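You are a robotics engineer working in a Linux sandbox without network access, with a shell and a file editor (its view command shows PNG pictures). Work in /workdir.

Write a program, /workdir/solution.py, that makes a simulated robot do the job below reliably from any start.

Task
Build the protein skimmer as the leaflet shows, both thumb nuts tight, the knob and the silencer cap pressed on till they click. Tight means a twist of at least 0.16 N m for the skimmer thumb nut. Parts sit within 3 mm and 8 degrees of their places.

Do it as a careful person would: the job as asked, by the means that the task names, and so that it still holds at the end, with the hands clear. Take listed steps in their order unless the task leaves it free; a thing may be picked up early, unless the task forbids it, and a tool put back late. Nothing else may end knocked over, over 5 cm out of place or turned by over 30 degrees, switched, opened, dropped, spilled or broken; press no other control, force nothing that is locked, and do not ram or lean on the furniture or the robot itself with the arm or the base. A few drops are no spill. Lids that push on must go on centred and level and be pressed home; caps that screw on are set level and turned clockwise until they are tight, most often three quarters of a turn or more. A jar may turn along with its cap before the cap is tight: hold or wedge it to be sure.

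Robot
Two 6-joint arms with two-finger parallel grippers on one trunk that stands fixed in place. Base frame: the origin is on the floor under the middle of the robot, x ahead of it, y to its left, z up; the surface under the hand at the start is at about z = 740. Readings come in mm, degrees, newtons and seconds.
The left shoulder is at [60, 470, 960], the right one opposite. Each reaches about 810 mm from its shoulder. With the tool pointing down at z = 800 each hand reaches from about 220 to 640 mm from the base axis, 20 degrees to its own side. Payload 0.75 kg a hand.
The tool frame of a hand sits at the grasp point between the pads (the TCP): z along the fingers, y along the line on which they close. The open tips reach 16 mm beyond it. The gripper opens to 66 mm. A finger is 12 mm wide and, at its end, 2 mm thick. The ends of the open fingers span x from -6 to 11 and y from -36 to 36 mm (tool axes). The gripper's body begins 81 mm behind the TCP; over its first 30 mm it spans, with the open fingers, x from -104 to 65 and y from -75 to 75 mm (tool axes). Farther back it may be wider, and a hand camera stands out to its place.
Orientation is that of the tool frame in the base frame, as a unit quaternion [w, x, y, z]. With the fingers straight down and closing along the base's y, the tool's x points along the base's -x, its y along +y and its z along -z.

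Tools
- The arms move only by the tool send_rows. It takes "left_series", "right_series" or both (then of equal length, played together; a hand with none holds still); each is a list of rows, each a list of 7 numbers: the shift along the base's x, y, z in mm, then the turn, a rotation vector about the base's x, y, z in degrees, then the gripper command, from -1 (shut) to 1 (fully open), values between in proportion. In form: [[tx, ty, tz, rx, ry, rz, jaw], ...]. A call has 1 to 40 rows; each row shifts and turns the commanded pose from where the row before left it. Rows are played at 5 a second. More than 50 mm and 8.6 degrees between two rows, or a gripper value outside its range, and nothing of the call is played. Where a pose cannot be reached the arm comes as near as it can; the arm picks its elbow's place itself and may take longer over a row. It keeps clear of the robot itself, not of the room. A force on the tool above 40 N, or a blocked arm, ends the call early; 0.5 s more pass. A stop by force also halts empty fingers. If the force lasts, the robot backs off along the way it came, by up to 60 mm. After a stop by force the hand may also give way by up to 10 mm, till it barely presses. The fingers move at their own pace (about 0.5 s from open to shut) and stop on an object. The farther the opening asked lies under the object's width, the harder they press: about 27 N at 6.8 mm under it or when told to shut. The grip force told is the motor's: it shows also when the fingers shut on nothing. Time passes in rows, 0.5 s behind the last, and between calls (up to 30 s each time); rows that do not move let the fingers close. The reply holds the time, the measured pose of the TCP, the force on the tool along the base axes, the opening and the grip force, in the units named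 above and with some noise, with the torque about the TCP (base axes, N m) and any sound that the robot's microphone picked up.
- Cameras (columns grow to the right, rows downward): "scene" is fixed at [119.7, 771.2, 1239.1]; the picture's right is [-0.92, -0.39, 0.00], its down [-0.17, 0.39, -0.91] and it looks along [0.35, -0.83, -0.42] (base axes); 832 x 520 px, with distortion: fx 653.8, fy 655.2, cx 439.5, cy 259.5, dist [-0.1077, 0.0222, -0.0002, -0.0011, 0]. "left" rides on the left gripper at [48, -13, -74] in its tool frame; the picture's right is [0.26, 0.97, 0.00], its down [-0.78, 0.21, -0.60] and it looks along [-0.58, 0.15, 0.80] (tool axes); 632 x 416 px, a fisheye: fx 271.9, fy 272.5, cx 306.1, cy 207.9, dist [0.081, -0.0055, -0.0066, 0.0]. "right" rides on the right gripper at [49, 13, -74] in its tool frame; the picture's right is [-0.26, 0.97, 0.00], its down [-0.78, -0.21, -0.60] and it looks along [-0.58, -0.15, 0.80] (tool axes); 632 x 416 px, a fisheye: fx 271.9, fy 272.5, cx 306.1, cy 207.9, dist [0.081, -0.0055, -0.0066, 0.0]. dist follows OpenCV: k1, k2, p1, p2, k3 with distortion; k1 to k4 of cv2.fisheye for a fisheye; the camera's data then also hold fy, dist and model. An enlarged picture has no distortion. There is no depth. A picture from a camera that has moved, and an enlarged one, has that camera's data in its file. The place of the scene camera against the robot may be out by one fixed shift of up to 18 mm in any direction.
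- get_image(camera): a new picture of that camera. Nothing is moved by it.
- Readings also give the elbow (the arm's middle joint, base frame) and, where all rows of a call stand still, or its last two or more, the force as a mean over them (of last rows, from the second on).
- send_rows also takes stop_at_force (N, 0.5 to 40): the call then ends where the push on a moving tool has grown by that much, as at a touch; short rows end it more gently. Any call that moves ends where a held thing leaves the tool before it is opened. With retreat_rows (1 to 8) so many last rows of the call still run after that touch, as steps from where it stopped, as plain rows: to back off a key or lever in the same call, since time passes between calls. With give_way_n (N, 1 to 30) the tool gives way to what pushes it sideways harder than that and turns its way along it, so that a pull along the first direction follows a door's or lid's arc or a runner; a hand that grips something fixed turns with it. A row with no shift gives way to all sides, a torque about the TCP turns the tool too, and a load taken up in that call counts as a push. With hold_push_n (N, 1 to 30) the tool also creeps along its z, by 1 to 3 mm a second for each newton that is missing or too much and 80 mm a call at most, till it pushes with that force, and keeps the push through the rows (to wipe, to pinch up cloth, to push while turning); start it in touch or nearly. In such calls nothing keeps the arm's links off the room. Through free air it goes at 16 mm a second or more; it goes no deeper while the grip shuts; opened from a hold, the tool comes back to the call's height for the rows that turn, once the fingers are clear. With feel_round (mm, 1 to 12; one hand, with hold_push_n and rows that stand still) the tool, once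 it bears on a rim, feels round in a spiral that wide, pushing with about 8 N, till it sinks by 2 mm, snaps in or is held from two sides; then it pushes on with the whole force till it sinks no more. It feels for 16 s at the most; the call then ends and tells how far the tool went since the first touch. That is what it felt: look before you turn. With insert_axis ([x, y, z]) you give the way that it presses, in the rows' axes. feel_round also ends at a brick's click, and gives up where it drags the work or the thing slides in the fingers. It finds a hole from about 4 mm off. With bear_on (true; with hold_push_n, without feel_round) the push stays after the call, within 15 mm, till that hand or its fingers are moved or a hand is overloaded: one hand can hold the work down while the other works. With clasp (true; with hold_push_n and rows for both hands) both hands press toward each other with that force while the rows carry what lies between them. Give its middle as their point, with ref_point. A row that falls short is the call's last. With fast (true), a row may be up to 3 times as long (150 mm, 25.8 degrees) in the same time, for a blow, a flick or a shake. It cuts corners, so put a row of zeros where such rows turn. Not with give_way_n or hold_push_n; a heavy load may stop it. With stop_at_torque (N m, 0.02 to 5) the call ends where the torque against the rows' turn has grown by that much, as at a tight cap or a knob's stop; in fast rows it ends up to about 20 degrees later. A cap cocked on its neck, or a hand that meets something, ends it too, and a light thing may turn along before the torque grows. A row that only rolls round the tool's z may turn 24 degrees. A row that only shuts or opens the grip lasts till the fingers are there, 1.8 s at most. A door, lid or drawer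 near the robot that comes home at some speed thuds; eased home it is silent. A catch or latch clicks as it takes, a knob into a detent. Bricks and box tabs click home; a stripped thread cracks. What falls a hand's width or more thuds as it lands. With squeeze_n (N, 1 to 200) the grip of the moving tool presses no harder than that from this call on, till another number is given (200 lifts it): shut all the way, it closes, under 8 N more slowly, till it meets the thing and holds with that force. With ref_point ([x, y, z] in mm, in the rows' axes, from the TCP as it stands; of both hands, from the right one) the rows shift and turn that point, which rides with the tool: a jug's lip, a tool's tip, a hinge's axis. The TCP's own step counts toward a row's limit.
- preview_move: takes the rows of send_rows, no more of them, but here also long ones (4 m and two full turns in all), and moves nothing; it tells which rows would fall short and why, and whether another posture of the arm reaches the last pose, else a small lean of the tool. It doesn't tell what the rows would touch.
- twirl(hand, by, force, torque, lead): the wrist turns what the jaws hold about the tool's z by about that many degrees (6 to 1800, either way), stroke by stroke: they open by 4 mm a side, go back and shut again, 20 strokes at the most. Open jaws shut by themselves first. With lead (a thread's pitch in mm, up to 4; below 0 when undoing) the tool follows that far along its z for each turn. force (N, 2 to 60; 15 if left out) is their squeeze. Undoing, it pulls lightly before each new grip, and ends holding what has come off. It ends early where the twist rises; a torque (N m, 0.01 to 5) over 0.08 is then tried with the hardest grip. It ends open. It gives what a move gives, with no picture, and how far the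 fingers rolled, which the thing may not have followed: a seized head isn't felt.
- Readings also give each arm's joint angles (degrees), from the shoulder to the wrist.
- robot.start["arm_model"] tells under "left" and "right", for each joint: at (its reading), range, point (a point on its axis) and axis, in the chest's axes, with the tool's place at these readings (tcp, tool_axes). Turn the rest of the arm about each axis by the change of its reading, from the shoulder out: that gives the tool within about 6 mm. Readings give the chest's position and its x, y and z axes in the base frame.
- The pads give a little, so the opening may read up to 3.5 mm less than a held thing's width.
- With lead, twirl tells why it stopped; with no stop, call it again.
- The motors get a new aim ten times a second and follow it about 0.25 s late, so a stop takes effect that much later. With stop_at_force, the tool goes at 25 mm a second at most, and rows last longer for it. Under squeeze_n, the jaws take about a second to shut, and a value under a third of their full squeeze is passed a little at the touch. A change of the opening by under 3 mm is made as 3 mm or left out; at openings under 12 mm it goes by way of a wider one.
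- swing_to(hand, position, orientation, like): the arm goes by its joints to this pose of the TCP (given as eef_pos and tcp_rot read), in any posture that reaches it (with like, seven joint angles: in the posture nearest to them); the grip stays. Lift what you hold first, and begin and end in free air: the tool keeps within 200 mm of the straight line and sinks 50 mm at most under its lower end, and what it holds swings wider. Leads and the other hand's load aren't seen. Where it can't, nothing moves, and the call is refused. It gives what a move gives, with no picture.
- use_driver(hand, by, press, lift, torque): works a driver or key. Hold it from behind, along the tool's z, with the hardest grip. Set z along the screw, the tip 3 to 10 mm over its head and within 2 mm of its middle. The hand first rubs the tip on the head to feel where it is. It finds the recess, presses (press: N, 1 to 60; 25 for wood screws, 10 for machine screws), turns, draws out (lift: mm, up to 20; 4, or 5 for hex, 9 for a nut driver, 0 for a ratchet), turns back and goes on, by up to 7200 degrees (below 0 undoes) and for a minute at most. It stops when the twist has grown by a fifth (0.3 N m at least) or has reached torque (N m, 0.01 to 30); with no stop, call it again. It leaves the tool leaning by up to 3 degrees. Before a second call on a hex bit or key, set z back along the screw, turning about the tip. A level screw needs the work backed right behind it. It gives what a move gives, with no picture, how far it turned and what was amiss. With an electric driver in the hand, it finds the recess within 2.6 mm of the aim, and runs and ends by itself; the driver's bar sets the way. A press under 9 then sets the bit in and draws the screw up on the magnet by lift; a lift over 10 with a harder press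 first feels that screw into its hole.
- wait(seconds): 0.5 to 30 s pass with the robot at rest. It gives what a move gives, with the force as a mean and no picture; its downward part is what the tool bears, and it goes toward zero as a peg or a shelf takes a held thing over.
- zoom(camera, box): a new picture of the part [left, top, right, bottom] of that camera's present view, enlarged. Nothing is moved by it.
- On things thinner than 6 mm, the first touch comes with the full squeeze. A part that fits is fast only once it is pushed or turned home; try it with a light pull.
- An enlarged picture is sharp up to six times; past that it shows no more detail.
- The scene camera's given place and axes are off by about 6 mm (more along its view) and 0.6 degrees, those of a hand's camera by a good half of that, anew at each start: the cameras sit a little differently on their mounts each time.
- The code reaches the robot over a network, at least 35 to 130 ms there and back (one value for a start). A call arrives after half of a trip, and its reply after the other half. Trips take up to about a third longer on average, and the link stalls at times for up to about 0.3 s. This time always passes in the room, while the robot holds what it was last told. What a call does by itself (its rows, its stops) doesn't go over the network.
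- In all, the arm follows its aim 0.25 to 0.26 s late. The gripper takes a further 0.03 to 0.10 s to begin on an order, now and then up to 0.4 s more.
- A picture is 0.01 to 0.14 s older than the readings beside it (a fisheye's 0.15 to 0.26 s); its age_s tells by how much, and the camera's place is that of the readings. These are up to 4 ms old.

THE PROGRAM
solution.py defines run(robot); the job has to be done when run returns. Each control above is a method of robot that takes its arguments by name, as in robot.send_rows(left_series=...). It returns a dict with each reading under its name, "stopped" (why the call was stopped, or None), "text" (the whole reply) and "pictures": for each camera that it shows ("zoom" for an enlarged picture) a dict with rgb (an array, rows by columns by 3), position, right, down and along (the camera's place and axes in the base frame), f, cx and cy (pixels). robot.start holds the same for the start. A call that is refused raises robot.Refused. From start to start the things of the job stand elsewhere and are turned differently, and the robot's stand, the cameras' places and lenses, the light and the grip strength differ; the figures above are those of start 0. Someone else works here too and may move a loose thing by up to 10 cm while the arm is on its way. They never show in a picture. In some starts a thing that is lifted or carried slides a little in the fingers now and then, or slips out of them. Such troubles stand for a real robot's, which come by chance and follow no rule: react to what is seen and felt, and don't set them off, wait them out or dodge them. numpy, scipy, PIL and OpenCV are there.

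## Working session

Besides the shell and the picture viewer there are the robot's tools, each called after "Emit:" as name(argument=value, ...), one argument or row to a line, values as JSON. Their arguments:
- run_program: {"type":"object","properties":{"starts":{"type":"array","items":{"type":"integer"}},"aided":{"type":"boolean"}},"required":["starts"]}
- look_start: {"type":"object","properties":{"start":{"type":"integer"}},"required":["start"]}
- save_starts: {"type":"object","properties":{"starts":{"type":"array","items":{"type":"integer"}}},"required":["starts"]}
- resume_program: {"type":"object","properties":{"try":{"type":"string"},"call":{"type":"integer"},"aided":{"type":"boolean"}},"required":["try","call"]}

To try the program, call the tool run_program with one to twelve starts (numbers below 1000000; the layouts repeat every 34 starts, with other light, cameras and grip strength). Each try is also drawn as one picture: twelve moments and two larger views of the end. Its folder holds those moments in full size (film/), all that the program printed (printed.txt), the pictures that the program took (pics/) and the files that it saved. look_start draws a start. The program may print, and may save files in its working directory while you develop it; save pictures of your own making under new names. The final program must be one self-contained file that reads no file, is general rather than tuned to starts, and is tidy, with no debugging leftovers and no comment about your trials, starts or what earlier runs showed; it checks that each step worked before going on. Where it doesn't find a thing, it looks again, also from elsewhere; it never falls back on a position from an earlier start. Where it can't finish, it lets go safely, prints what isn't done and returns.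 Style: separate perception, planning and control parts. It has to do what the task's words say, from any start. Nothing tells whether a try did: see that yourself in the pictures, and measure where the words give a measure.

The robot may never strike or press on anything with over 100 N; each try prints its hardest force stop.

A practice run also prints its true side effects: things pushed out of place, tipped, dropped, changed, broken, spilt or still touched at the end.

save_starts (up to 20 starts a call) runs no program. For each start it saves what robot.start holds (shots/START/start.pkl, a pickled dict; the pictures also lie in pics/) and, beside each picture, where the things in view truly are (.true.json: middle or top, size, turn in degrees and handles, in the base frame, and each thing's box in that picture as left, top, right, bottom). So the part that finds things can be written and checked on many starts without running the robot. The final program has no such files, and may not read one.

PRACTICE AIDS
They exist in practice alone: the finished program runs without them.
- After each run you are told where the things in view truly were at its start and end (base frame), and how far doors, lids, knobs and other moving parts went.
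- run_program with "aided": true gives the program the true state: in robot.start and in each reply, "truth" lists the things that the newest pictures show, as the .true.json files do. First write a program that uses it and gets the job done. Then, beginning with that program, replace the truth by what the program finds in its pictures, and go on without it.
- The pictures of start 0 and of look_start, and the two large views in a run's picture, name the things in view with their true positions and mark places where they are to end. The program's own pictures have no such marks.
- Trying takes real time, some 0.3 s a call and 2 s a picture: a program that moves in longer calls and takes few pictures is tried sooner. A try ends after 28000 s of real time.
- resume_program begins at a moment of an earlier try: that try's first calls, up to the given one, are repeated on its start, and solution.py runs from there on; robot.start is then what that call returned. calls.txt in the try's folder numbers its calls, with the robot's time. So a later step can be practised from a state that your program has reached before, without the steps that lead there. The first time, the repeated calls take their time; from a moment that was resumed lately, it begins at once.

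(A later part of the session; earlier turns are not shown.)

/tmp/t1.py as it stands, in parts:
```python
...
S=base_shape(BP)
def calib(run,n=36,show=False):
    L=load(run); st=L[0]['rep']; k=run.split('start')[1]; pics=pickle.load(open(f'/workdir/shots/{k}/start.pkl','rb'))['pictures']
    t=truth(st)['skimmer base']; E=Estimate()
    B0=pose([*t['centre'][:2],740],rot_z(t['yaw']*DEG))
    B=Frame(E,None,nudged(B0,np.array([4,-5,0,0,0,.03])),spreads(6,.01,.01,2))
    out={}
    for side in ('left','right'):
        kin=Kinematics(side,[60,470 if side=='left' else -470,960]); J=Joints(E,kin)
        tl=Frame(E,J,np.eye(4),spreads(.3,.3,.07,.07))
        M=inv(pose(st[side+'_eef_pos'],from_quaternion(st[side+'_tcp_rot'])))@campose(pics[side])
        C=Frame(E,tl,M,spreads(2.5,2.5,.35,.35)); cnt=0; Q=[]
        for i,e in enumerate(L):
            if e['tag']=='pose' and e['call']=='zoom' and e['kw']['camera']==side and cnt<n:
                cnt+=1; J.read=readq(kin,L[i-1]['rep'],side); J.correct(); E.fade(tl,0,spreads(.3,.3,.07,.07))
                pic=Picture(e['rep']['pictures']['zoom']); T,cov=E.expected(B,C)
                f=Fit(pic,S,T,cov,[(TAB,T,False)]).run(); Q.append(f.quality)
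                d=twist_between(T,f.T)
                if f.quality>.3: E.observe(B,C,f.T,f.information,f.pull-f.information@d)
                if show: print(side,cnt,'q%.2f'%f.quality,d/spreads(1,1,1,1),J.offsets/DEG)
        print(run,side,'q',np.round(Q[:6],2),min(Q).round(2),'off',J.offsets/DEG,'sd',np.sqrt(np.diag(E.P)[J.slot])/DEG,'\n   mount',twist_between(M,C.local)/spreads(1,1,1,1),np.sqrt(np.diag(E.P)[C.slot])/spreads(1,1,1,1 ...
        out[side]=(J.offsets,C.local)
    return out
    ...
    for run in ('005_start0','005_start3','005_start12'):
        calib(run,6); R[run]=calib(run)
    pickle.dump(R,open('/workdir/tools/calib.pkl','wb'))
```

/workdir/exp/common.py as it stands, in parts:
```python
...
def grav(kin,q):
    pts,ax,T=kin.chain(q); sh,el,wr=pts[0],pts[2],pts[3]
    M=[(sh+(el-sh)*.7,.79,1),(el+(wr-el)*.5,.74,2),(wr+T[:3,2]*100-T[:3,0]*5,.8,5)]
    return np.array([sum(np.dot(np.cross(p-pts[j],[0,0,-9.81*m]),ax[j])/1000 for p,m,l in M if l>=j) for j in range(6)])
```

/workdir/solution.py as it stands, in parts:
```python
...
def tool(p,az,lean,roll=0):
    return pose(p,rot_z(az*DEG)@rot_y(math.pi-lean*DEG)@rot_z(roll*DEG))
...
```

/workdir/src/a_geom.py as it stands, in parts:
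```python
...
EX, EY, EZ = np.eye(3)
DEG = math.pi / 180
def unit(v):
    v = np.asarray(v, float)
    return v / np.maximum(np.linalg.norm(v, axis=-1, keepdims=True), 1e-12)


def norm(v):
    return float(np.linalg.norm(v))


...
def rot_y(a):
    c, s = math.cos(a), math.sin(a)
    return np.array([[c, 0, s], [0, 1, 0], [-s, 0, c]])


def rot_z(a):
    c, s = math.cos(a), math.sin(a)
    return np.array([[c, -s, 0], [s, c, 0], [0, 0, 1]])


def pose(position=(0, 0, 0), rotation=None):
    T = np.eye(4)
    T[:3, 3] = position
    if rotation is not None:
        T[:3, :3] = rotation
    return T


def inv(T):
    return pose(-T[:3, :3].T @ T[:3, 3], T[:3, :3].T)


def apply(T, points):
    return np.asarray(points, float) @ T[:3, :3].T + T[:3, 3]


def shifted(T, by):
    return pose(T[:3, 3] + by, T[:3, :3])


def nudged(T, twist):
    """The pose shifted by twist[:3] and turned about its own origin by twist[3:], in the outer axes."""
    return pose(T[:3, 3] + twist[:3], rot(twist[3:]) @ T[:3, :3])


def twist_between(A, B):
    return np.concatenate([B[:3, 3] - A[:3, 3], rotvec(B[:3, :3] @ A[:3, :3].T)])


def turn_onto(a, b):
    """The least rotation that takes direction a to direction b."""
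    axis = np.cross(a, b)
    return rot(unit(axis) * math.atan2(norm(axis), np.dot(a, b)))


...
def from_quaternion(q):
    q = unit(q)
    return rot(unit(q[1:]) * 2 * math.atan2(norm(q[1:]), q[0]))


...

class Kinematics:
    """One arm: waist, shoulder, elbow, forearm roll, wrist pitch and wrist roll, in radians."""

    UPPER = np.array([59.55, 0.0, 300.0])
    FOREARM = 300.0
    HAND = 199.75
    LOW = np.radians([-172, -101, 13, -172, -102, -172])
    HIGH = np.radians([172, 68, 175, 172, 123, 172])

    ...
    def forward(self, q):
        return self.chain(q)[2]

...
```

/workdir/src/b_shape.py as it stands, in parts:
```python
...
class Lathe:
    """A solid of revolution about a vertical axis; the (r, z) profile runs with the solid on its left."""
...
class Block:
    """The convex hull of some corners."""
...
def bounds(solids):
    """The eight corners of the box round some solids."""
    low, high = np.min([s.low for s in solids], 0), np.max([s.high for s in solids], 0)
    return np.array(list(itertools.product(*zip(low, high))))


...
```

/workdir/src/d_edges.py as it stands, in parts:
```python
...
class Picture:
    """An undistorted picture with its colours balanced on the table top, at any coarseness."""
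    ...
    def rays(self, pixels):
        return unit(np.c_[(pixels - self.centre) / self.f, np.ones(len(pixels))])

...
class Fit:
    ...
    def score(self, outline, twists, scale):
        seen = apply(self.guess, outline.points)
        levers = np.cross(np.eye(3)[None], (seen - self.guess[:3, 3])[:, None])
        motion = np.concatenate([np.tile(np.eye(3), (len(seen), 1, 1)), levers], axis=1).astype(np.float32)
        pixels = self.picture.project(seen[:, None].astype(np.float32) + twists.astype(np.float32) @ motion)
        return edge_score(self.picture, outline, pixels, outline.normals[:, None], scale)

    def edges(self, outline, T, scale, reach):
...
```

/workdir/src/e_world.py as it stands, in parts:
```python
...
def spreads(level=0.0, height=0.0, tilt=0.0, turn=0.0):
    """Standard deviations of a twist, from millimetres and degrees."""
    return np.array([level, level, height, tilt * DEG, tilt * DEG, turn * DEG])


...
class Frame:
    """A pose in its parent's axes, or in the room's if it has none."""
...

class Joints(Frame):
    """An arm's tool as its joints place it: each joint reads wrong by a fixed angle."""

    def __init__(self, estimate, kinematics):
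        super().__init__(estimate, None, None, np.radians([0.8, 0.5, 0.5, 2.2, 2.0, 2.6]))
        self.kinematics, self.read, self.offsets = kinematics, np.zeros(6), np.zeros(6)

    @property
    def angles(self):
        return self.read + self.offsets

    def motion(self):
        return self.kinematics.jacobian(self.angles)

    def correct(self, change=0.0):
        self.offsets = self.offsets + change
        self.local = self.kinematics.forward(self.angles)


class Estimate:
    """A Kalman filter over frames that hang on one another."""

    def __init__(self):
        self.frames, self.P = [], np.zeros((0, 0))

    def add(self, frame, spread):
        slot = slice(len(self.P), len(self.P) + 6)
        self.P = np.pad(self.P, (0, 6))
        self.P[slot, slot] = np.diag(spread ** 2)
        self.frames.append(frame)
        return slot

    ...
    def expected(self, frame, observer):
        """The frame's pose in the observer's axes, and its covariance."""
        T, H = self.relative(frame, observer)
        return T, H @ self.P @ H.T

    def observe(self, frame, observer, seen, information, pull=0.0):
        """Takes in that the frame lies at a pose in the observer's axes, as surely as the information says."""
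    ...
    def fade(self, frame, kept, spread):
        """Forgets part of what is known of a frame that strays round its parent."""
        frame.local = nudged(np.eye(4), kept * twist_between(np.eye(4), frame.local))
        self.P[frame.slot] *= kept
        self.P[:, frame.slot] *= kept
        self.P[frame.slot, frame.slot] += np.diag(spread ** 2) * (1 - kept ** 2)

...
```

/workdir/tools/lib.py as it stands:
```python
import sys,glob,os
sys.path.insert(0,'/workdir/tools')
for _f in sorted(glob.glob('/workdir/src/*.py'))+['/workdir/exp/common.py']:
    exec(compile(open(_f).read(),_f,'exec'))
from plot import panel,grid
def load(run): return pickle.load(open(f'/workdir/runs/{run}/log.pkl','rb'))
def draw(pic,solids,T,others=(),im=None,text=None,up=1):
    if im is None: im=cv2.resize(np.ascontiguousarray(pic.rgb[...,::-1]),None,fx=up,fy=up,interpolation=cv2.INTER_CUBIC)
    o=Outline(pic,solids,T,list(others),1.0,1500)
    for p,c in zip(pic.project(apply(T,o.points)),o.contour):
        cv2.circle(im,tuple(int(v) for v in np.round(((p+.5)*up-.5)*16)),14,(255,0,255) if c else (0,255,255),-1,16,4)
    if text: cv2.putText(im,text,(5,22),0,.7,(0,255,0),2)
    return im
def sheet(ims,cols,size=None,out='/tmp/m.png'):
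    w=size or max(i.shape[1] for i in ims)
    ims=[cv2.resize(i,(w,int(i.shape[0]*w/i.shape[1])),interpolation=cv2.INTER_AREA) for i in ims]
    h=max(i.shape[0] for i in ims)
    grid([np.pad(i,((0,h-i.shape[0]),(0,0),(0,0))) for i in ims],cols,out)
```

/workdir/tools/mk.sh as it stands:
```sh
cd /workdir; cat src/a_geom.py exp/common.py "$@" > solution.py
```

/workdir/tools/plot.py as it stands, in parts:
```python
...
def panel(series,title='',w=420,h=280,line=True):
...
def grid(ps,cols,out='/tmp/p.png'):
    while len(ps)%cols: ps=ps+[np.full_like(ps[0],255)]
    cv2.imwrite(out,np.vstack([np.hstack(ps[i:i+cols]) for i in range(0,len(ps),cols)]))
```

```bash
cd /workdir; python3 - <<'E'
s=open('/tmp/t1.py').read()
s=s.replace("if show: print","MEAS.setdefault((run,side),[]).append(dict(q=J.read,T=f.T,I=f.information,B0=B0,M=M,quality=f.quality,cmd=L[i-1]['cmd']))\n                if show: print").replace("def calib","MEAS={}\ndef calib").replace("calib(run,6); ","").replace("pickle.dump(R,open('/workdir/tools/calib.pkl','wb'))","pickle.dump(MEAS,open('/tmp/meas.pkl','wb'))").replace("        print(run,side","        if 0: print(run,side")
open('/tmp/t1.py','w').write(s)
E
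python3 /tmp/t1.py; cat > /tmp/t2.py <<'E'
import sys; sys.path.insert(0,'/workdir/tools')
from params0 import *
from scipy.optimize import least_squares
ME=pickle.load(open('/tmp/meas.pkl','rb')); U=spreads(1,1,1,1)
def fit(key,stand,links,gr,scale=0):
    rows=ME[key]; side=key[1]
    kin=Kinematics(side,[60,470 if side=='left' else -470,960]); G=[grav(kin,r['q']) for r in rows]
    sd=np.r_[[1,.5,.5,3,3,3],[3,3,3,.4,.4,.4],stand,[links]*4,np.array([.1,.3,2,2])*gr,scale]+1e-9
    def res(x,raw=False):
        x=x*sd; k=Kinematics(side,kin.shoulder); k.UPPER=kin.UPPER+[x[18],0,x[19]]; k.FOREARM+=x[20]; k.HAND+=x[21]
        S=pose(kin.shoulder); S=nudged(S,x[12:18]*U)@inv(S); out=[]
        for r,g in zip(rows,G):
            q=r['q']+x[:6]*DEG; q[1:5]+=g[1:5]*x[22:26]*DEG
            C=S@k.forward(q)@nudged(r['M'],x[6:12]*U); T=r['T'].copy(); T[:3,3]*=1+x[26]/100
            out.append(twist_between(inv(C)@r['B0'],T)/U)
        return np.array(out) if raw else np.r_[(np.array(out)/[.3,.3,.3,.08,.08,.08]).ravel(),x/sd]
    s=least_squares(res,np.zeros(len(sd))); e=res(s.x,True); x=s.x*sd
    print(key,'cost %.0f'%s.cost,np.sqrt((e**2).mean(0)),'off',x[:6],'x',x[12:][sd[12:]>1e-6])
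for name,a in dict(none=([0]*6,0,0),shift=([4]*3+[0]*3,0,0),stand=([4]*3+[.5]*3,0,0),links=([0]*6,3,0),grav=([0]*6,0,1),all=([4]*3+[.5]*3,3,1,.3)).items():
    print(name)
    for key in ME: fit(key,*a)
E
python3 /tmp/t2.py
```

```text
none
('005_start0', 'left') cost 291 [0.56 0.54 0.38 0.12 0.15 0.11] off [ 0.01  0.22 -0.32  0.9   1.59  0.99] x []
('005_start0', 'right') cost 257 [0.61 0.49 0.34 0.14 0.08 0.12] off [ 0.89  0.39 -0.38 -2.81  0.55  0.15] x []
('005_start3', 'left') cost 1342 [1.25 1.52 1.12 0.16 0.23 0.17] off [-0.04  0.81 -0.95  2.13  2.46 -2.8 ] x []
('005_start3', 'right') cost 566 [0.79 0.86 0.67 0.19 0.13 0.14] off [ 0.16  0.36 -0.35 -1.64  1.4  -1.95] x []
('005_start12', 'left') cost 174 [0.37 0.39 0.45 0.1  0.09 0.09] off [ 0.93  0.01  0.03 -2.1   0.45  2.16] x []
('005_start12', 'right') cost 256 [0.51 0.34 0.28 0.16 0.15 0.11] off [-0.25 -0.06 -0.09  0.36  0.77 -4.55] x []
shift
('005_start0', 'left') cost 81 [0.38 0.27 0.21 0.05 0.07 0.05] off [-0.32  0.15 -0.09  0.88  1.62  0.75] x [4.92 0.2  0.38]
('005_start0', 'right') cost 150 [0.39 0.39 0.27 0.1  0.08 0.1 ] off [ 0.86  0.35 -0.12 -2.82  0.47  0.13] x [1.25 1.55 1.47]
('005_start3', 'left') cost 289 [0.54 0.83 0.43 0.09 0.09 0.05] off [-0.55  0.43 -0.44  2.11  2.68 -3.21] x [ 7.94 -1.83 -1.21]
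('005_start3', 'right') cost 81 [0.29 0.28 0.24 0.08 0.06 0.05] off [ 0.53 -0.05  0.22 -1.52  1.4  -1.68] x [ 6.25  0.65 -0.63]
('005_start12', 'left') cost 69 [0.31 0.22 0.29 0.05 0.06 0.04] off [ 0.57  0.01  0.12 -2.13  0.37  1.88] x [2.87 2.91 1.23]
('005_start12', 'right') cost 125 [0.4  0.38 0.26 0.08 0.07 0.07] off [ 0.04 -0.09  0.11  0.39  0.7  -4.35] x [ 3.64 -1.39  1.71]
stand
('005_start0', 'left') cost 49 [0.28 0.26 0.15 0.04 0.04 0.03] off [-0.23 -0.26 -0.    0.9   1.65  0.8 ] x [ 5.08 -0.39  1.26  0.25  0.28 -0.06]
('005_start0', 'right') cost 54 [0.24 0.16 0.26 0.05 0.04 0.05] off [ 0.78  0.53 -0.13 -2.71  0.45  0.25] x [ 1.49  0.87  0.86 -0.12 -0.35  0.19]
('005_start3', 'left') cost 267 [0.52 0.83 0.4  0.07 0.07 0.05] off [-0.44  0.02 -0.42  2.1   2.71 -3.21] x [ 8.16 -2.05 -0.53  0.34  0.23 -0.11]
('005_start3', 'right') cost 54 [0.28 0.22 0.21 0.05 0.05 0.04] off [ 0.41 -0.34  0.21 -1.57  1.43 -1.7 ] x [ 6.22  0.85 -0.11 -0.17  0.28  0.1 ]
('005_start12', 'left') cost 69 [0.31 0.22 0.29 0.05 0.06 0.04] off [ 0.45 -0.04  0.12 -2.14  0.37  1.88] x [2.93 2.89 1.29 0.04 0.03 0.11]
('005_start12', 'right') cost 60 [0.3  0.23 0.17 0.05 0.04 0.05] off [-0.06 -0.47  0.1   0.32  0.76 -4.5 ] x [ 3.36 -0.51  1.91 -0.17  0.42 -0.01]
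links
('005_start0', 'left') cost 146 [0.29 0.27 0.4  0.12 0.09 0.08] off [-0.01  0.02 -0.02  0.92  1.67  0.98] x [ 0.54  1.29  1.63 -0.29]
('005_start0', 'right') cost 158 [0.36 0.38 0.31 0.11 0.07 0.1 ] off [ 0.9   0.12 -0.03 -2.81  0.57  0.15] x [ 1.22  1.12  1.01 -0.84]
('005_start3', 'left') cost 551 [0.73 0.94 0.79 0.15 0.14 0.08] off [-0.09  0.11 -0.18  2.16  2.68 -2.82] x [2.28 1.29 3.86 0.84]
('005_start3', 'right') cost 222 [0.33 0.32 0.49 0.17 0.09 0.09] off [ 0.12  0.04  0.08 -1.59  1.45 -2.  ] x [0.16 2.   2.47 1.62]
('005_start12', 'left') cost 166 [0.34 0.4  0.43 0.1  0.08 0.09] off [ 0.93  0.02  0.06 -2.1   0.43  2.16] x [-0.15  0.79  0.06 -0.72]
('005_start12', 'right') cost 207 [0.4  0.28 0.31 0.16 0.12 0.09] off [-0.25 -0.08 -0.02  0.37  0.79 -4.56] x [-0.24  0.83  1.13  0.18]
grav
('005_start0', 'left') cost 224 [0.41 0.35 0.44 0.13 0.13 0.09] off [ 0.01  0.75 -0.36  0.91  1.66  0.98] x [-0.04 -0.06 -0.08  0.09]
('005_start0', 'right') cost 172 [0.46 0.36 0.36 0.13 0.07 0.07] off [ 0.9   0.79 -0.03 -2.84  0.54  0.16] x [-0.03 -0.14 -0.37  0.02]
('005_start3', 'left') cost 647 [0.74 0.83 0.78 0.22 0.17 0.13] off [-0.06  2.16 -1.41  2.14  2.69 -2.81] x [-0.11 -0.05 -0.43 -0.15]
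('005_start3', 'right') cost 277 [0.49 0.37 0.5  0.16 0.11 0.11] off [ 0.12  1.2  -0.55 -1.59  1.53 -2.01] x [-0.08 -0.04 -0.23 -0.09]
('005_start12', 'left') cost 164 [0.33 0.38 0.45 0.1  0.09 0.09] off [ 0.93  0.1   0.18 -2.1   0.44  2.16] x [-0.01 -0.04 -0.16 -0.13]
('005_start12', 'right') cost 227 [0.42 0.29 0.28 0.17 0.13 0.1 ] off [-0.25  0.22  0.14  0.37  0.83 -4.56] x [-0.02 -0.11  0.01 -0.05]
all
('005_start0', 'left') cost 38 [0.22 0.21 0.17 0.04 0.04 0.03] off [-0.23 -0.05 -0.01  0.91  1.68  0.8 ] x [ 4.41  0.56  1.17  0.26  0.29 -0.06 -0.18  0.68  0.42 -0.54 -0.01 -0.04 -0.08 -0.05 -0.01]
('005_start0', 'right') cost 42 [0.17 0.14 0.23 0.05 0.04 0.05] off [ 0.78  0.25  0.11 -2.71  0.48  0.25] x [ 0.89  0.42  0.46 -0.16 -0.31  0.19  1.1   0.41  0.57 -1.18  0.   -0.01 -0.09 -0.01 -0.04]
('005_start3', 'left') cost 234 [0.47 0.77 0.4  0.08 0.06 0.05] off [-0.44  0.26  0.13  2.11  2.66 -3.21] x [ 8.26 -2.1  -0.01  0.41  0.31 -0.11  0.74 -0.97 -0.83 -0.72 -0.04 -0.18 -0.23  0.12 -0.07]
('005_start3', 'right') cost 38 [0.18 0.21 0.17 0.05 0.04 0.03] off [ 0.4  -0.01  0.14 -1.59  1.41 -1.7 ] x [ 5.28 -0.33  0.44 -0.17  0.29  0.1  -0.76  1.09  0.54  1.14 -0.01 -0.05 -0.06  0.06 -0.  ]
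('005_start12', 'left') cost 48 [0.19 0.18 0.24 0.05 0.06 0.04] off [ 0.46  0.01  0.11 -2.13  0.39  1.88] x [ 2.42  3.38  0.93  0.07  0.07  0.11 -0.49  0.98  0.58 -0.1  -0.   -0.02 -0.13 -0.06 -0.12]
('005_start12', 'right') cost 46 [0.22 0.2  0.17 0.04 0.04 0.05] off [-0.06 -0.26 -0.04  0.33  0.81 -4.5 ] x [ 2.82 -1.12  1.57 -0.19  0.44 -0.01 -1.36  0.72  0.9   0.49  0.   -0.03 -0.09 -0.07 -0.05]
```

```bash
cd /workdir; python3 - <<'E'
s=open('/tmp/t2.py').read()
s=s[:s.index("for name,a in")].replace("    print(key,'cost","    return e\n    print(key,'cost")
s+='''
ps=[]
for key in ME:
    e=fit(key,[4]*3+[.5]*3,0,0)
    ps.append(panel([(range(len(e)),e[:,j]) for j in range(3)],str(key),500,250))
grid(ps,3)
'''
exec(s)
E
```

```text
(no output)
```

View /tmp/p.png

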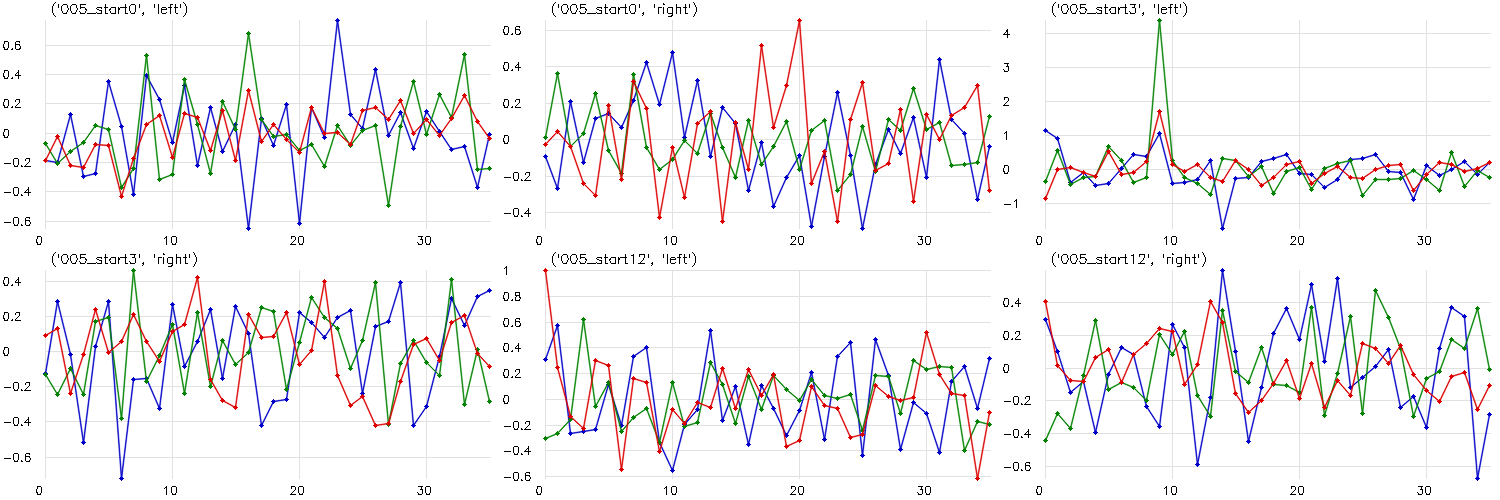

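```bash
cd /workdir
python3 - <<'E'
import pickle
s=pickle.load(open('/workdir/shots/3/start.pkl','rb'))
print([k for k in s]); print(s['arm_model']['left']); print({k:v for k,v in s['pictures']['left'].items() if k!='rgb'}); print({k:v for k,v in s['pictures']['scene'].items() if k!='rgb'})
L=pickle.load(open('/workdir/runs/005_start3/log.pkl','rb'))
e=[e for e in L if e['call']=='zoom'][3]; print({k:v for k,v in e['rep']['pictures']['zoom'].items() if k!='rgb'})
E
cat exp/e6.py; cat > /tmp/a.py <<'E'
import sys; sys.path.insert(0,'/workdir/tools')
from lib import *
L=load('005_start3')
sheet([e['rep']['pictures']['zoom']['rgb'][...,::-1] for e in L if e['tag']=='fingers' and e['call']=='zoom'],3,480)
print([ (e['rep']['left_grip_width'],e['rep']['right_grip_width']) for e in L if e['tag']=='fingers' and e['call']=='wait'])
E
python3 /tmp/a.py
```

```text
['stopped', 'text', 'time', 'left_eef_pos', 'left_tcp_rot', 'left_force', 'left_ft_torque', 'left_grip_width', 'left_gripper_force', 'left_joint angles', 'left_elbow', 'right_eef_pos', 'right_tcp_rot', 'right_force', 'right_ft_torque', 'right_grip_width', 'right_gripper_force', 'right_joint angles', 'right_elbow', 'chest position', 'chest axes', 'pictures', 'arm_model']
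{'at': [54.26, 27.86, 0.0, 61.3, 0.0, 92.11, 54.05], 'range': [[-175.0, 175.0], [-104.0, 70.0], [0.0, 0.0], [2.0, 178.0], [-175.0, 175.0], [-105.0, 126.0], [-175.0, 175.0]], 'point': [[60.0, 470.0, -48.1], [60.0, 470.0, 0.0], [60.0, 470.0, 0.0], [172.6, 313.5, 237.4], [289.4, 151.2, 240.4], [347.8, 70.0, 241.8], [346.5, 71.9, 137.1]], 'axis': [[0.0, 0.0, -1.0], [0.8117, 0.5841, 0.0], [0.0, 0.0, 0.0], [0.8117, 0.5841, 0.0], [-0.5841, 0.8116, -0.0147], [0.8117, 0.5841, 0.0], [0.0129, -0.0179, 0.9998]], 'slides': [False, False, False, False, False, False, False], 'tcp': [345.3, 73.6, 42.1], 'tool_axes': [[-0.9999, 0.0028, 0.0122], [0.003, 0.9998, 0.0179], [-0.0121, 0.0179, -0.9998]]}
{'position': array([ 297.1,   58.7, 1076.5]), 'right': array([-0.2514,  0.9677,  0.02  ]), 'down': array([0.7839, 0.1915, 0.5905]), 'along': array([ 0.5676,  0.1641, -0.8068]), 'f': 271.9, 'cx': 306.1, 'cy': 207.9, 'fy': 272.5, 'dist': array([ 0.081 , -0.0055, -0.0066,  0.    ]), 'model': 'fisheye', 'age_s': 0.212}
{'position': array([ 149.4,  777.3, 1052.6]), 'right': array([-0.9328, -0.3604,  0.    ]), 'down': array([-0.0934,  0.2419, -0.9658]), 'along': array([ 0.348 , -0.9009, -0.2593]), 'f': 664.0, 'cx': 439.5, 'cy': 259.5, 'fy': 665.4, 'dist': array([-0.1077,  0.0222, -0.0002, -0.0011,  0.    ]), 'model': 'radial', 'age_s': 0.054}
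{'position': array([ 376.4,  184.9, 1037.1]), 'right': array([0.8882, 0.4159, 0.1955]), 'down': array([ 0.0636, -0.5325,  0.8441]), 'along': array([ 0.4551, -0.7371, -0.4995]), 'f': 496.2, 'cx': 575.9, 'cy': 579.1, 'age_s': 0.24}
def main(r):
    L,R=SArm(r,'left'),SArm(r,'right'); k=int(r.start['left_eef_pos'][0]*10)
    R.swing(R.radial([300,-400,1050],0))
    P=L.radial(*{3456:([480,470,1000],20),2838:([400,0,1020],45)}.get(k,([380,150,930],0))); L.swing(P); q=L.kin.inverse(P); sg=np.array([1,1,-1,1,1,1])*DEG
    for tag,st in (('a',.5),('b',-.8),('c',1.1),('d',-.9)):
        r.tag='pre'; q=q+sg*2*np.sign(st); L.joint([q]); r.tag=tag
        for i in range(12): q=q+sg*st*(1+.1*math.sin(i*i)); L.joint([q])
    L.swing(P); q0=L.kin.inverse(P); g=grav(L.kin,q0); print(g)
    sag=np.array([0,.19*g[1],.5,0,.05,0])*DEG; band=np.array([.25,.12*g[1],.48,.17,.1,.15])*DEG
    rng=np.random.default_rng(1)
    for S in ('S1','S2','S3','S4'):
        r.tag=S
        for i in range(30):
            T=shifted(P,rng.uniform(-1,1,3)*[1.5,1.5,2]); qt=L.kin.inverse(T); d=np.sign(qt-L.q); qc=qt-sag+d*band; before=L.q.copy()
            back=qc-d*.8*DEG
            if S=='S1': L.joint([qc])
            if S=='S2': L.joint([back,qc])
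            if S=='S3': L.joint([back,qc,qc,qc-d*np.array([0,.75,.5,0,0,0])*DEG])
            if S=='S4': L.joint([qc-d*np.array([0,.8,.8,0,0,0])*DEG,qc])
            r.log[-1].update(qt=qt,before=before)
[(66.0, 66.0), (33.0, 66.0), (0.0, 66.0), (65.5, 66.0), (65.5, 33.0), (65.5, 0.0)]
```

View /tmp/m.png

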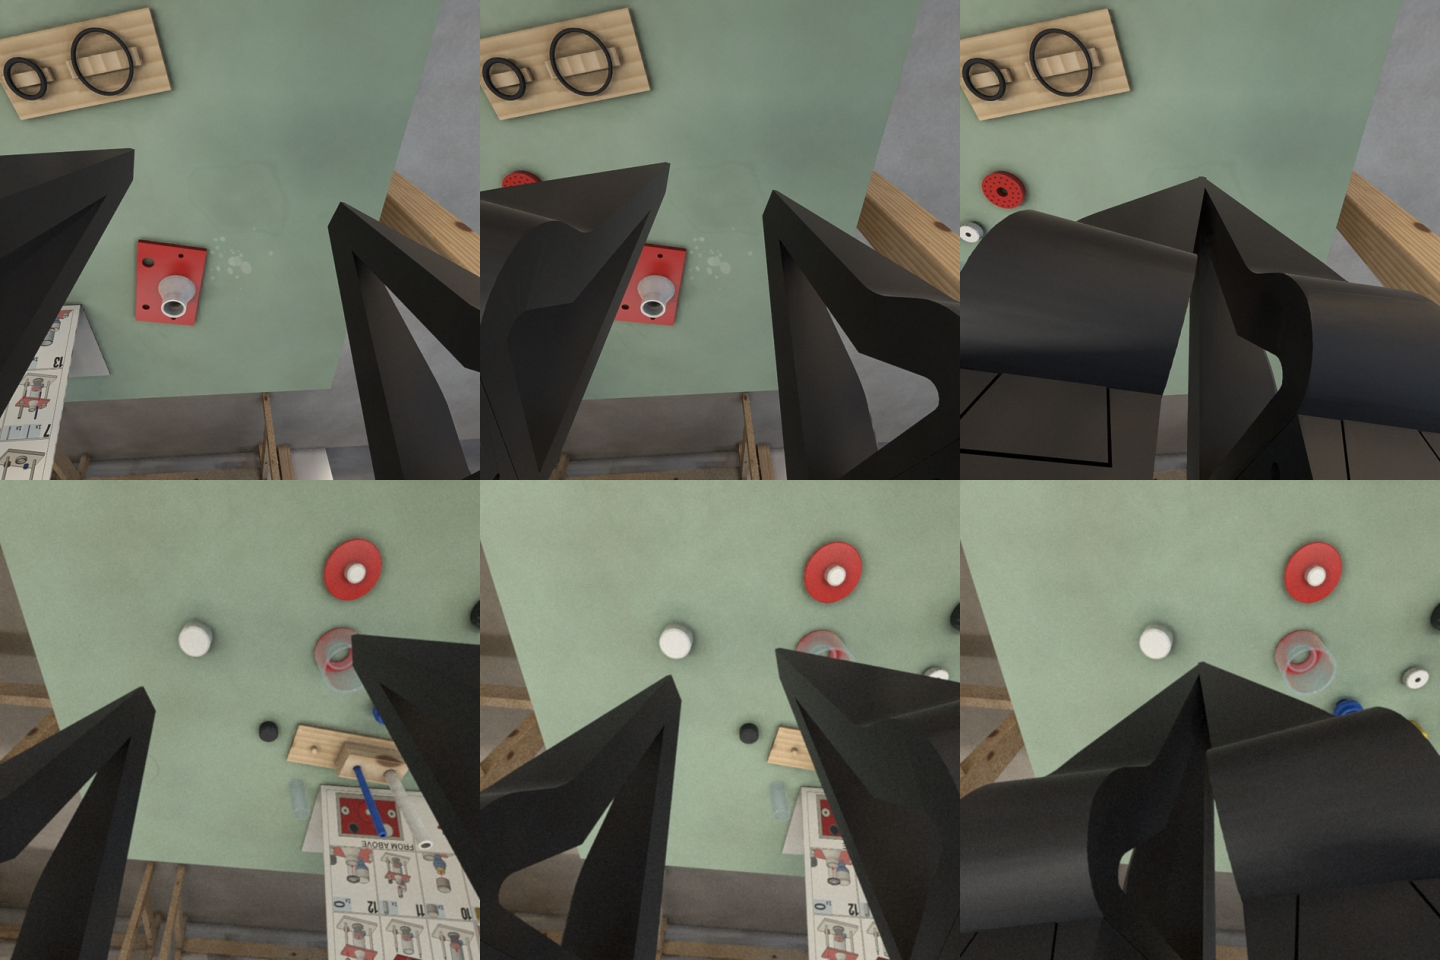

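```bash
cd /workdir; python3 - <<'E'
s=open('src/a_geom.py').read()
s=s[:s.index('class Kinematics')]+'''def tool_axes(azimuth, lean=0.0, roll=0.0):
    """The fingers point down, leaning toward the azimuth; with no roll the hand's camera is underneath."""
    return rot_z(azimuth) @ rot_y(math.pi - lean) @ rot_z(roll)


# An arm's joints are waist, shoulder, elbow, forearm roll, wrist pitch and wrist roll; its origin is the shoulder.
UPPER_ARM, FOREARM, HAND = np.array([59.55, 0.0, 300.0]), 300.0, 199.75
JOINT_LOW, JOINT_HIGH = np.radians([-168, -99, 20, -168, -100, -166]), np.radians([168, 67, 172, 168, 119, 166])


def chain(q):
    """Points on the joints' axes, the axes, and the tool's pose."""
    R1 = rot_z(q[0])
    elbow = R1 @ rot_y(q[1]) @ UPPER_ARM
    R3 = R1 @ rot_y(q[1] + q[2])
    wrist = elbow + R3[:, 2] * FOREARM
    R4 = R3 @ rot_z(q[3])
    R6 = R4 @ rot_y(q[4]) @ rot_z(q[5])
    points = np.array([np.zeros(3), np.zeros(3), elbow, wrist, wrist, wrist])
    axes = np.array([EZ, R1[:, 1], R1[:, 1], R3[:, 2], R4[:, 1], R6[:, 2]])
    return points, axes, pose(wrist + R6[:, 2] * HAND, R6)


def forward(q):
    return chain(q)[2]


def jacobian(q):
    points, axes, T = chain(q)
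    return np.vstack([np.cross(axes, T[:3, 3] - points).T, axes.T])


def inverse(T, limits=True):
    """Joint angles with the elbow up and the forearm rolled least, or None."""
    w = T[:3, 3] - T[:3, 2] * HAND
    out, span, upper = math.hypot(w[0], w[1]), norm(w), norm(UPPER_ARM)
    cosine = (span ** 2 - upper ** 2 - FOREARM ** 2) / (2 * upper * FOREARM)
    if abs(cosine) >= 1:
        return None
    bend, crank = math.acos(cosine), math.atan2(UPPER_ARM[0], UPPER_ARM[2])
    q0 = math.atan2(w[1], w[0])
    q1 = math.atan2(out, w[2]) - math.atan2(FOREARM * math.sin(bend), upper + FOREARM * cosine) - crank
    q2 = bend + crank
    W = (rot_z(q0) @ rot_y(q1 + q2)).T @ T[:3, :3]
    side = 1.0 if W[0, 2] >= 0 else -1.0
    q = np.array([q0, q1, q2, math.atan2(side * W[1, 2], side * W[0, 2]),
                  side * math.acos(min(1.0, max(-1.0, W[2, 2]))), math.atan2(side * W[2, 1], -side * W[2, 0])])
    if limits and (np.any(q < JOINT_LOW) or np.any(q > JOINT_HIGH)):
        return None
    return q


def shoulder_load(q):
    """The torque of the arm's own weight at the shoulder, in N m."""
    points, axes, T = chain(q)
    moment = 0.92 * points[2] + 1.17 * points[3] + 80 * T[:3, 2]
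    return 0.00981 * np.cross(moment, -EZ) @ axes[1]
'''
open('src/a_geom.py','w').write(s)
s=open('src/e_world.py').read()
a=s.index('class Joints'); b=s.index('class Estimate')
s=s[:a]+'''class Joints(Frame):
    """An arm's tool as its joints place it: each joint reads wrong by a fixed angle."""

    def __init__(self, estimate, shoulder):
        super().__init__(estimate, shoulder, np.eye(4), np.radians([0.8, 0.4, 0.4, 2.2, 2.0, 2.6]))
        self.read, self.offsets = np.zeros(6), np.zeros(6)

    @property
    def angles(self):
        return self.read + self.offsets

    def motion(self):
        return super().motion() @ jacobian(self.angles)

    def correct(self, change=0.0):
        self.offsets = self.offsets + change
        self.local = forward(self.angles)


'''+s[b:]
open('src/e_world.py','w').write(s)
E
cat > src/g_arm.py <<'E'


# ======================================================================
# Control: one soft arm
# ======================================================================

class Trouble(Exception):
    """A step did not go as planned."""


class Arm:
    """Moves a tool to true poses, making up for the sag and friction of the joints."""

    OPEN = 66.0
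    STIFFNESS = np.array([43, 265, 227, 10.4, 37, 10.4]) * 1000
    PLAY = spreads(0.25, 0.25, 0.06, 0.1)

    def __init__(self, robot, side, estimate):
        self.robot, self.side, self.estimate = robot, side, estimate
        self.sign = 1 if side == "left" else -1
        self.origin = np.round(np.add(robot.start["chest position"], robot.start["arm_model"][side]["point"][1]))
        self.shoulder = Frame(estimate, None, pose(self.origin + 4 * EX), spreads(3, 1.5, 0.3, 0.3))
        self.joints = Joints(estimate, self.shoulder)
        self.tool = Frame(estimate, self.joints, np.eye(4), self.PLAY)
        self.opening, self.extra_sag = self.OPEN, np.zeros(6)
        self.take(robot.start)
        self.command = forward(self.joints.read)

    @property
    def T(self):
        return self.tool.T

    @property
    def angles(self):
        return self.joints.angles

    def take(self, reply):
        """Notes the readings of a reply."""
        self.text, self.stopped = reply["text"], reply["stopped"]
        self.width = reply[f"{self.side}_grip_width"]
        self.force = np.array(reply[f"{self.side}_force"])
        self.torque = np.array(reply[f"{self.side}_ft_torque"])
        q = np.radians(np.delete(reply[f"{self.side}_joint angles"], 2))
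        q[[0, 3, 5]] *= -self.sign
        self.read_pose = pose(reply[f"{self.side}_eef_pos"], from_quaternion(reply[f"{self.side}_tcp_rot"]))
        self.take_pose(self.read_pose, q, 0.035 * DEG)

    def take_pose(self, T, q, spread):
        """Sharpens joint angles by a read pose of the tool."""
        weights = 1 / spreads(0.07, 0.07, 0.04, 0.04)
        A = np.vstack([jacobian(q) * weights[:, None], np.eye(6) / spread])
        b = np.concatenate([twist_between(forward(q), shifted(T, -self.origin)) * weights, np.zeros(6)])
        q = q + np.linalg.lstsq(A, b, rcond=None)[0]
        self.estimate.fade(self.tool, 0.96 * math.exp(-norm(q - self.joints.read) / 0.3), self.PLAY)
        self.joints.read = q
        self.joints.correct()

    def solve(self, T, limits=True):
        """The true joint angles for a true pose of the tool, or None."""
        return inverse(inv(self.shoulder.T) @ T @ inv(self.tool.local), limits)

    def pose_at(self, q):
        return self.shoulder.T @ forward(q) @ self.tool.local

    def azimuth(self, point):
        return math.atan2(point[1] - self.origin[1], point[0] - self.origin[0])

    def sag(self, q):
        return np.radians([0, 0.17 * shoulder_load(q), 0.52, -0.05, 0.15, 0]) + self.extra_sag

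    def friction(self, q):
        return np.radians([0.26, 0.11 * max(shoulder_load(q), 4), 0.48, 0.17, 0.12, 0.18])

    def aim(self, q, coming_from):
        """What the motors must be told so that the joints come to rest at true angles."""
        return q - self.joints.offsets - self.sag(q) + self.friction(q) * np.tanh((q - coming_from) / (0.02 * DEG))

    def send(self, aims, **options):
        """Plays motor aims as rows, adding rows where they lie too far apart."""
        rows, jaw = [], float(np.clip(2 * self.opening / self.OPEN - 1, -1, 1))
        for aim in aims:
            target = forward(aim)
            step = twist_between(self.command, target)
            count = int(max(norm(step[:3]) / 49, norm(step[3:]) / (8.5 * DEG))) + 1
            rows += [[*(step / spreads(1, 1, 1, 1) / count).tolist(), jaw]] * count
            self.command = target
        self.last_aim = aims[-1]
        for first in range(0, len(rows), 40):
            self.take(self.robot.send_rows(**{f"{self.side}_series": rows[first:first + 40]}, **options))
            if self.stopped:
                self.command = forward(self.joints.read)
                raise Trouble(f"the {self.side} arm stopped: {self.stopped}")

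    def follow(self, path, **options):
        """Goes through true joint angles, one to a row."""
        self.send([self.aim(q, before) for before, q in zip([self.angles, *path], path)], **options)

    def rest(self, seconds=0.5):
        self.take(self.robot.wait(seconds=seconds))

    def swing(self, *stations):
        """Goes through joint angles by the joints, easing into the last."""
        path = []
        for a, b in zip([self.angles, *stations], stations):
            for count in range(1, 80):
                poses = [forward(a + (b - a) * k / count) for k in range(count + 1)]
                steps = np.array([twist_between(A, B) for A, B in zip(poses, poses[1:])]) / spreads(42, 42, 7.6, 7.6)
                if np.linalg.norm(steps.reshape(-1, 3), axis=1).max() < 1:
                    break
            path += [a + (b - a) * (k + 1) / count for k in range(count)]
        before = [self.angles, *path][-2]
        self.follow(path[:-1] + [before + (path[-1] - before) * share for share in (0.65, 0.93, 1)])

    def straight(self, start, end, step):
        """Joint angles along a straight line between two poses of the tool."""
        twist = twist_between(start, end)
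        count = int(max(norm(twist[:3]) / step, norm(twist[3:]) / (7 * DEG))) + 1
        path = [self.solve(nudged(start, twist * (k + 1) / count), limits=False) for k in range(count)]
        if any(q is None for q in path):
            raise Trouble(f"the {self.side} arm cannot reach along its way")
        return path

    def move(self, T, step=15.0, **options):
        self.follow(self.straight(self.T, T, step), **options)

    def settle(self, T, level=0.5, height=1.0, tries=6):
        """Corrects the tool's place until the readings put it at a pose."""
        for _ in range(tries):
            miss = twist_between(self.T, T)
            if norm(miss[:2]) < level and abs(miss[2]) < height:
                return
            self.move(T)
            self.extra_sag += 0.35 * np.clip(self.angles - self.solve(T, limits=False), -0.5 * DEG, 0.5 * DEG)

    def grip(self, opening, **options):
        """Opens or shuts the fingers while the arm stays."""
        self.opening = opening
        self.send([self.last_aim], **options)
E
cat > src/f_eyes.py <<'E'


# ======================================================================
# Perception: cameras
# ======================================================================

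def camera_pose(data):
    U, _, V = np.linalg.svd(np.array([data["right"], data["down"], data["along"]]).T)
    return pose(data["position"], U @ V)


class Camera:
    """The scene camera, or the one on an arm."""

    SHARPEST_BOX = 100

    def __init__(self, robot, name, estimate, arm=None):
        self.robot, self.name, self.arm = robot, name, arm
        self.lens = robot.start["pictures"][name]
        self.size = np.array(self.lens["rgb"].shape[1::-1])
        self.table = Picture(self.lens).table
        if arm is None:
            self.frame = Frame(estimate, None, camera_pose(self.lens), spreads(11, 11, 0.6, 0.6))
        else:
            self.mount = inv(arm.read_pose) @ camera_pose(self.lens)
            self.frame = Frame(estimate, arm.tool, self.mount, spreads(2.8, 2.8, 0.35, 0.35))

    def pixels(self, points):
        """Where points of the room lie in the camera's own, distorted picture."""
        seen, lens = apply(inv(self.frame.T), points), self.lens
        angle = np.arctan2(np.linalg.norm(seen[:, :2], axis=1), seen[:, 2])[:, None]
        out = np.tan(np.minimum(angle, 0.9)) if self.arm is None else np.minimum(angle, 1.3)
        out = out * (1 + lens["dist"][0] * out ** 2 + lens["dist"][1] * out ** 4)
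        return unit(seen[:, :2]) * out * lens["f"] + [lens["cx"], lens["cy"]]

    def take(self, points=None, margin=6):
        """An enlarged picture round some points of the room, or of the whole view; None if they are out of view."""
        low, high = np.zeros(2), self.size
        if points is not None:
            pixels = self.pixels(points)
            low, high = np.maximum(pixels.min(0) - margin, 0), np.minimum(pixels.max(0) + margin, self.size)
            if np.any(high - low < 2 * margin):
                return None
            lacking = np.maximum(self.SHARPEST_BOX - (high - low), 0) / 2
            low, high = np.maximum(low - lacking, 0), np.minimum(high + lacking, self.size)
        for _ in range(4):
            data = self.robot.zoom(camera=self.name, box=[int(v) for v in (*low, *high)])["pictures"]["zoom"]
            if self.arm is None or self.stood_still(data):
                break
        picture = Picture(data, self.table)
        if picture.table_share > 0.3:
            self.table = picture.table
        return picture

    def stood_still(self, data):
        before = self.arm.T
        self.arm.take_pose(camera_pose(data) @ inv(self.mount), self.arm.joints.read, 0.15 * DEG)
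        return norm(twist_between(before, self.arm.T) / spreads(0.8, 0.8, 0.25, 0.4)) < 1
E
cat > exp/common.py <<'E'

import pickle, time
np.set_printoptions(precision=2, suppress=True, linewidth=200)
U6=spreads(1,1,1,1)
class Rec:
    def __init__(s, robot):
        s.r=robot; s.start=robot.start; s.Refused=robot.Refused; s.log=[]; s.n=0; s.tag=None
        s.log.append(dict(n=0,call='start',kw={},rep=dict(robot.start),tag=None))
    def __getattr__(s,name):
        f=getattr(s.r,name)
        def g(**kw):
            s.n+=1
            r=f(**kw)
            s.log.append(dict(n=s.n,call=name,kw=kw,rep=dict(r),tag=s.tag)); return r
        return g
    def save(s): pickle.dump(s.log,open('log.pkl','wb'))
def run(robot):
    rec=Rec(robot)
    try: main(rec)
    finally: rec.save()
def truth(r):
    d={}
    for t in r['truth']:
        n=t['name']
        while n in d: n+='2'
        d[n]=t
    return d
E
cat > exp/e7.py <<'E'
def view(A,target,dist,az,el,d=(-.25,0,1),roll=0):
    ray=np.array([math.cos(az)*math.cos(el),math.sin(az)*math.cos(el),-math.sin(el)]); eye=target-ray*dist
    R=tool_axes(A.azimuth(eye),0,roll); R=turn_onto(R@unit(d),ray)@R
    T=pose(eye-R@[48,-13*A.sign,-74],R); q=A.solve(T)
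    if q is None or T[2,3]<930 or eye[2]<935 or T[0,3]>600 or abs(q[3])>80*DEG: return None
    return q
def main(r):
    E=Estimate(); arms=[Arm(r,s,E) for s in('left','right')]; cams=[Camera(r,a.side,E,a) for a in arms]; sc=Camera(r,'scene',E)
    tr=truth(r.start); t=tr['skimmer base']; B=Frame(E,None,pose([*t['centre'][:2],740],rot_z(t['yaw']*DEG)),spreads(.3,.01,.01,.3))
    home=lambda A:A.solve(pose([280,430*A.sign,1050],tool_axes(0)))
    for A in arms: A.swing(home(A))
    P={n:(np.array(t['centre']),np.array(t['size'])) for n,t in tr.items() if n!='skimmer base'}
    P.update(EXTRA); rng=np.random.default_rng(0)
    corners=lambda c,s:c+np.array(list(itertools.product(*[(-.5,.5)]*3)))*[max(s[:2]),max(s[:2]),s[2]]
    for A,C in zip(arms,cams):
        n=0
        while n<10:
            c=B.T[:3,3]+[0,0,50]; q=view(A,c,rng.uniform(280,400),A.azimuth(c)+rng.normal()*.6,rng.uniform(35,75)*DEG,roll=rng.normal()*.9)
            if q is None: continue
            n+=1; r.tag='base'; A.swing(q); pic=C.take(apply(B.T,bounds(BASE)),30 if n<3 else 6)
            T,cov=E.expected(B,C.frame); f=Fit(pic,BASE,T,cov,[(TAB,T,False)]).run(); d=twist_between(T,f.T)
            if f.quality>.3: E.observe(B,C.frame,f.T,f.information,f.pull-f.information@d)
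        print(A.side,f.quality,d/U6,A.joints.offsets/DEG)
        for name,(c,s) in P.items():
            if (c[1]>0)!=(A.sign>0): continue
            for el,daz in ((25,0),(40,-.6),(45,.6),(70,0)):
                for k in range(300):
                    q=view(A,c,150+k*1.3,A.azimuth(c)+daz+rng.normal()*.3,(el+rng.uniform(-5,10))*DEG,roll=rng.normal()*.3)
                    if q is not None: r.tag=name; A.swing(q); C.take(corners(c,s)); break
        A.swing(home(A))
    r.tag='base'; sc.take(apply(B.T,bounds(BASE)),20)
    for name,(c,s) in P.items(): r.tag=name; sc.take(corners(c,s),15)
E
cat > src/c_parts.py <<'E'


# ======================================================================
# The parts
# ======================================================================

BASE = [Block(WHITE, [(sx * (90 - d), sy * (60 - d), z) for sx in (1, -1) for sy in (1, -1)
                      for d, z in ((1.6, 0), (0, 1.6), (0, 9.9), (1.6, 11.5))]),
        *[rod(WHITE, 6, 11.5, 127.5, (x, -10)) for x in (-66, 66)],
        *[Lathe(STEEL, [(0, 127.5), (3, 127.5), (3, 143), (2, 144), (0, 144)], (x, -10)) for x in (-66, 66)],
        Lathe(WHITE, [(20.75, 11.5), (25.1, 11.5), (25.1, 20.2), (24.3, 21), (21.55, 21), (20.75, 20.2)], (0, -10)),
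        Lathe(BLUE, [(5.45, 11.5), (10.3, 11.5), (10.3, 25.6), (8.25, 25.6), (5.45, 22.8)], (-46, 36)),
        Lathe(RED, [(8.6, 11.5), (13.25, 11.5), (13.25, 25.6), (11.4, 25.6), (8.6, 22.8)], (46, 36))]
TAB=[box(TABLE,(-600,600),(-600,600),(-20,0))]
E
echo 'cd /workdir; cat src/*.py exp/common.py "$@" > solution.py' > tools/mk.sh
cat > /tmp/a.py <<'E'
import sys; sys.path.insert(0,'/workdir/tools')
from lib import *
L=load('005_start3'); e=[e for e in L if e['tag']=='fingers' and e['call']=='zoom'][5]; d=e['rep']['pictures']['zoom']
pic=Picture(d); C=camera_pose(d)
st=pickle.load(open('/workdir/shots/3/start.pkl','rb')); r=type('R',(),dict(start=st)); E=Estimate(); A=Arm(r,'right',E); cam=Camera(r,'right',E,A)
A.take(L[e['n']-1]['rep']); print(cam.stood_still(d)); A.joints.correct(np.radians([-.17,-.08,.38,-1.5,1.26,-1.77])); C=cam.frame.T
for px,z in (((1156-960,641-480),764),((748-480,733-480),750),((1316-960,576-480),766)):
    ray=C[:3,:3]@pic.rays(np.array([px])*632/480)[0]; print(C[:3,3]+ray*(z-C[2,3])/ray[2])
E
python3 /tmp/a.py
```

```text
True
[ 382.67 -464.84  764.  ]
[ 519.5  -363.26  750.  ]
[ 300.   -296.96  766.  ]
```

```bash
cd /workdir; echo "EXTRA=dict(cap=(np.array([383,-465,752.]),np.array([38,38,26])),knob=(np.array([520,-363,749.]),np.array([30,30,20])))" >> exp/e7.py; sh tools/mk.sh exp/e7.py; python3 -c "import solution"
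```

```text
(no output)
```

Emit:
run_program(
  starts=[3],
  aided=true,
)

```text
start 3: the program ran to its end; ended at 271 s after 275 calls; force stops 0; side effects: none; picture: runs/010_start3/film.png
truly, at the start (base frame, mm): skimmer base middle [405.0, 3.0, 812.0], turned -170.0 degrees; large seal middle [278.0, 281.0, 759.0], turned -80.0 degrees; skimmer pump middle [330.0, -129.0, 768.0], turned -18.0 degrees; bubble plate middle [416.0, 174.0, 746.0], turned 84.0 degrees; body tube middle [558.0, 72.0, 795.0], turned 22.0 degrees; cone plate middle [585.0, 306.0, 765.0], turned 169.0 degrees; outlet pipe middle [556.0, -178.0, 823.0], turned -96.0 degrees; air pipe middle [550.0, -228.0, 820.0], turned -96.0 degrees; air silencer middle [461.0, -208.0, 758.0], turned 146.0 degrees; silencer foam middle [487.0, -105.0, 756.0], turned 20.0 degrees; neck tube middle [632.0, -297.0, 772.0], turned -82.0 degrees; small seal middle [292.0, 203.0, 759.0], turned -80.0 degrees; collection cup middle [392.0, -288.0, 770.0], turned -70.0 degrees; cup lid middle [301.0, -297.0, 753.0], turned -97.0 degrees; skimmer thumb nut middle [474.0, 114.0, 748.0], turned 1.0 degrees; skimmer thumb nut middle [408.0, -137.0, 748.0], turned -145.0 degrees
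truly, at the end (base frame, mm): skimmer base middle [405.0, 3.0, 812.0], turned -170.0 degrees; large seal middle [278.0, 281.0, 759.0], turned -80.0 degrees; skimmer pump middle [330.0, -129.0, 768.0], turned -18.0 degrees; bubble plate middle [416.0, 174.0, 746.0], turned 84.0 degrees; body tube middle [558.0, 72.0, 795.0], turned 22.0 degrees; cone plate middle [585.0, 306.0, 765.0], turned 169.0 degrees; outlet pipe middle [556.0, -178.0, 823.0], turned -96.0 degrees; air pipe middle [550.0, -228.0, 820.0], turned -96.0 degrees; air silencer middle [461.0, -208.0, 758.0], turned 146.0 degrees; silencer foam middle [487.0, -105.0, 756.0], turned 20.0 degrees; neck tube middle [632.0, -297.0, 772.0], turned -82.0 degrees; small seal middle [292.0, 203.0, 759.0], turned -80.0 degrees; collection cup middle [392.0, -288.0, 770.0], turned -70.0 degrees; cup lid middle [301.0, -297.0, 753.0], turned -97.0 degrees; skimmer thumb nut middle [474.0, 114.0, 748.0], turned 1.0 degrees; skimmer thumb nut middle [408.0, -137.0, 748.0], turned -145.0 degrees
left 0.6434521818137947 [ 0.66 -0.79 -0.67  0.06  0.    0.02] [-0.3  -0.03 -0.18  2.1   2.54 -3.24]
right 0.5846906823131105 [ 0.02  0.6   0.69 -0.2  -0.07 -0.07] [ 0.52 -0.53  0.26 -1.54  1.31 -1.6 ]
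```

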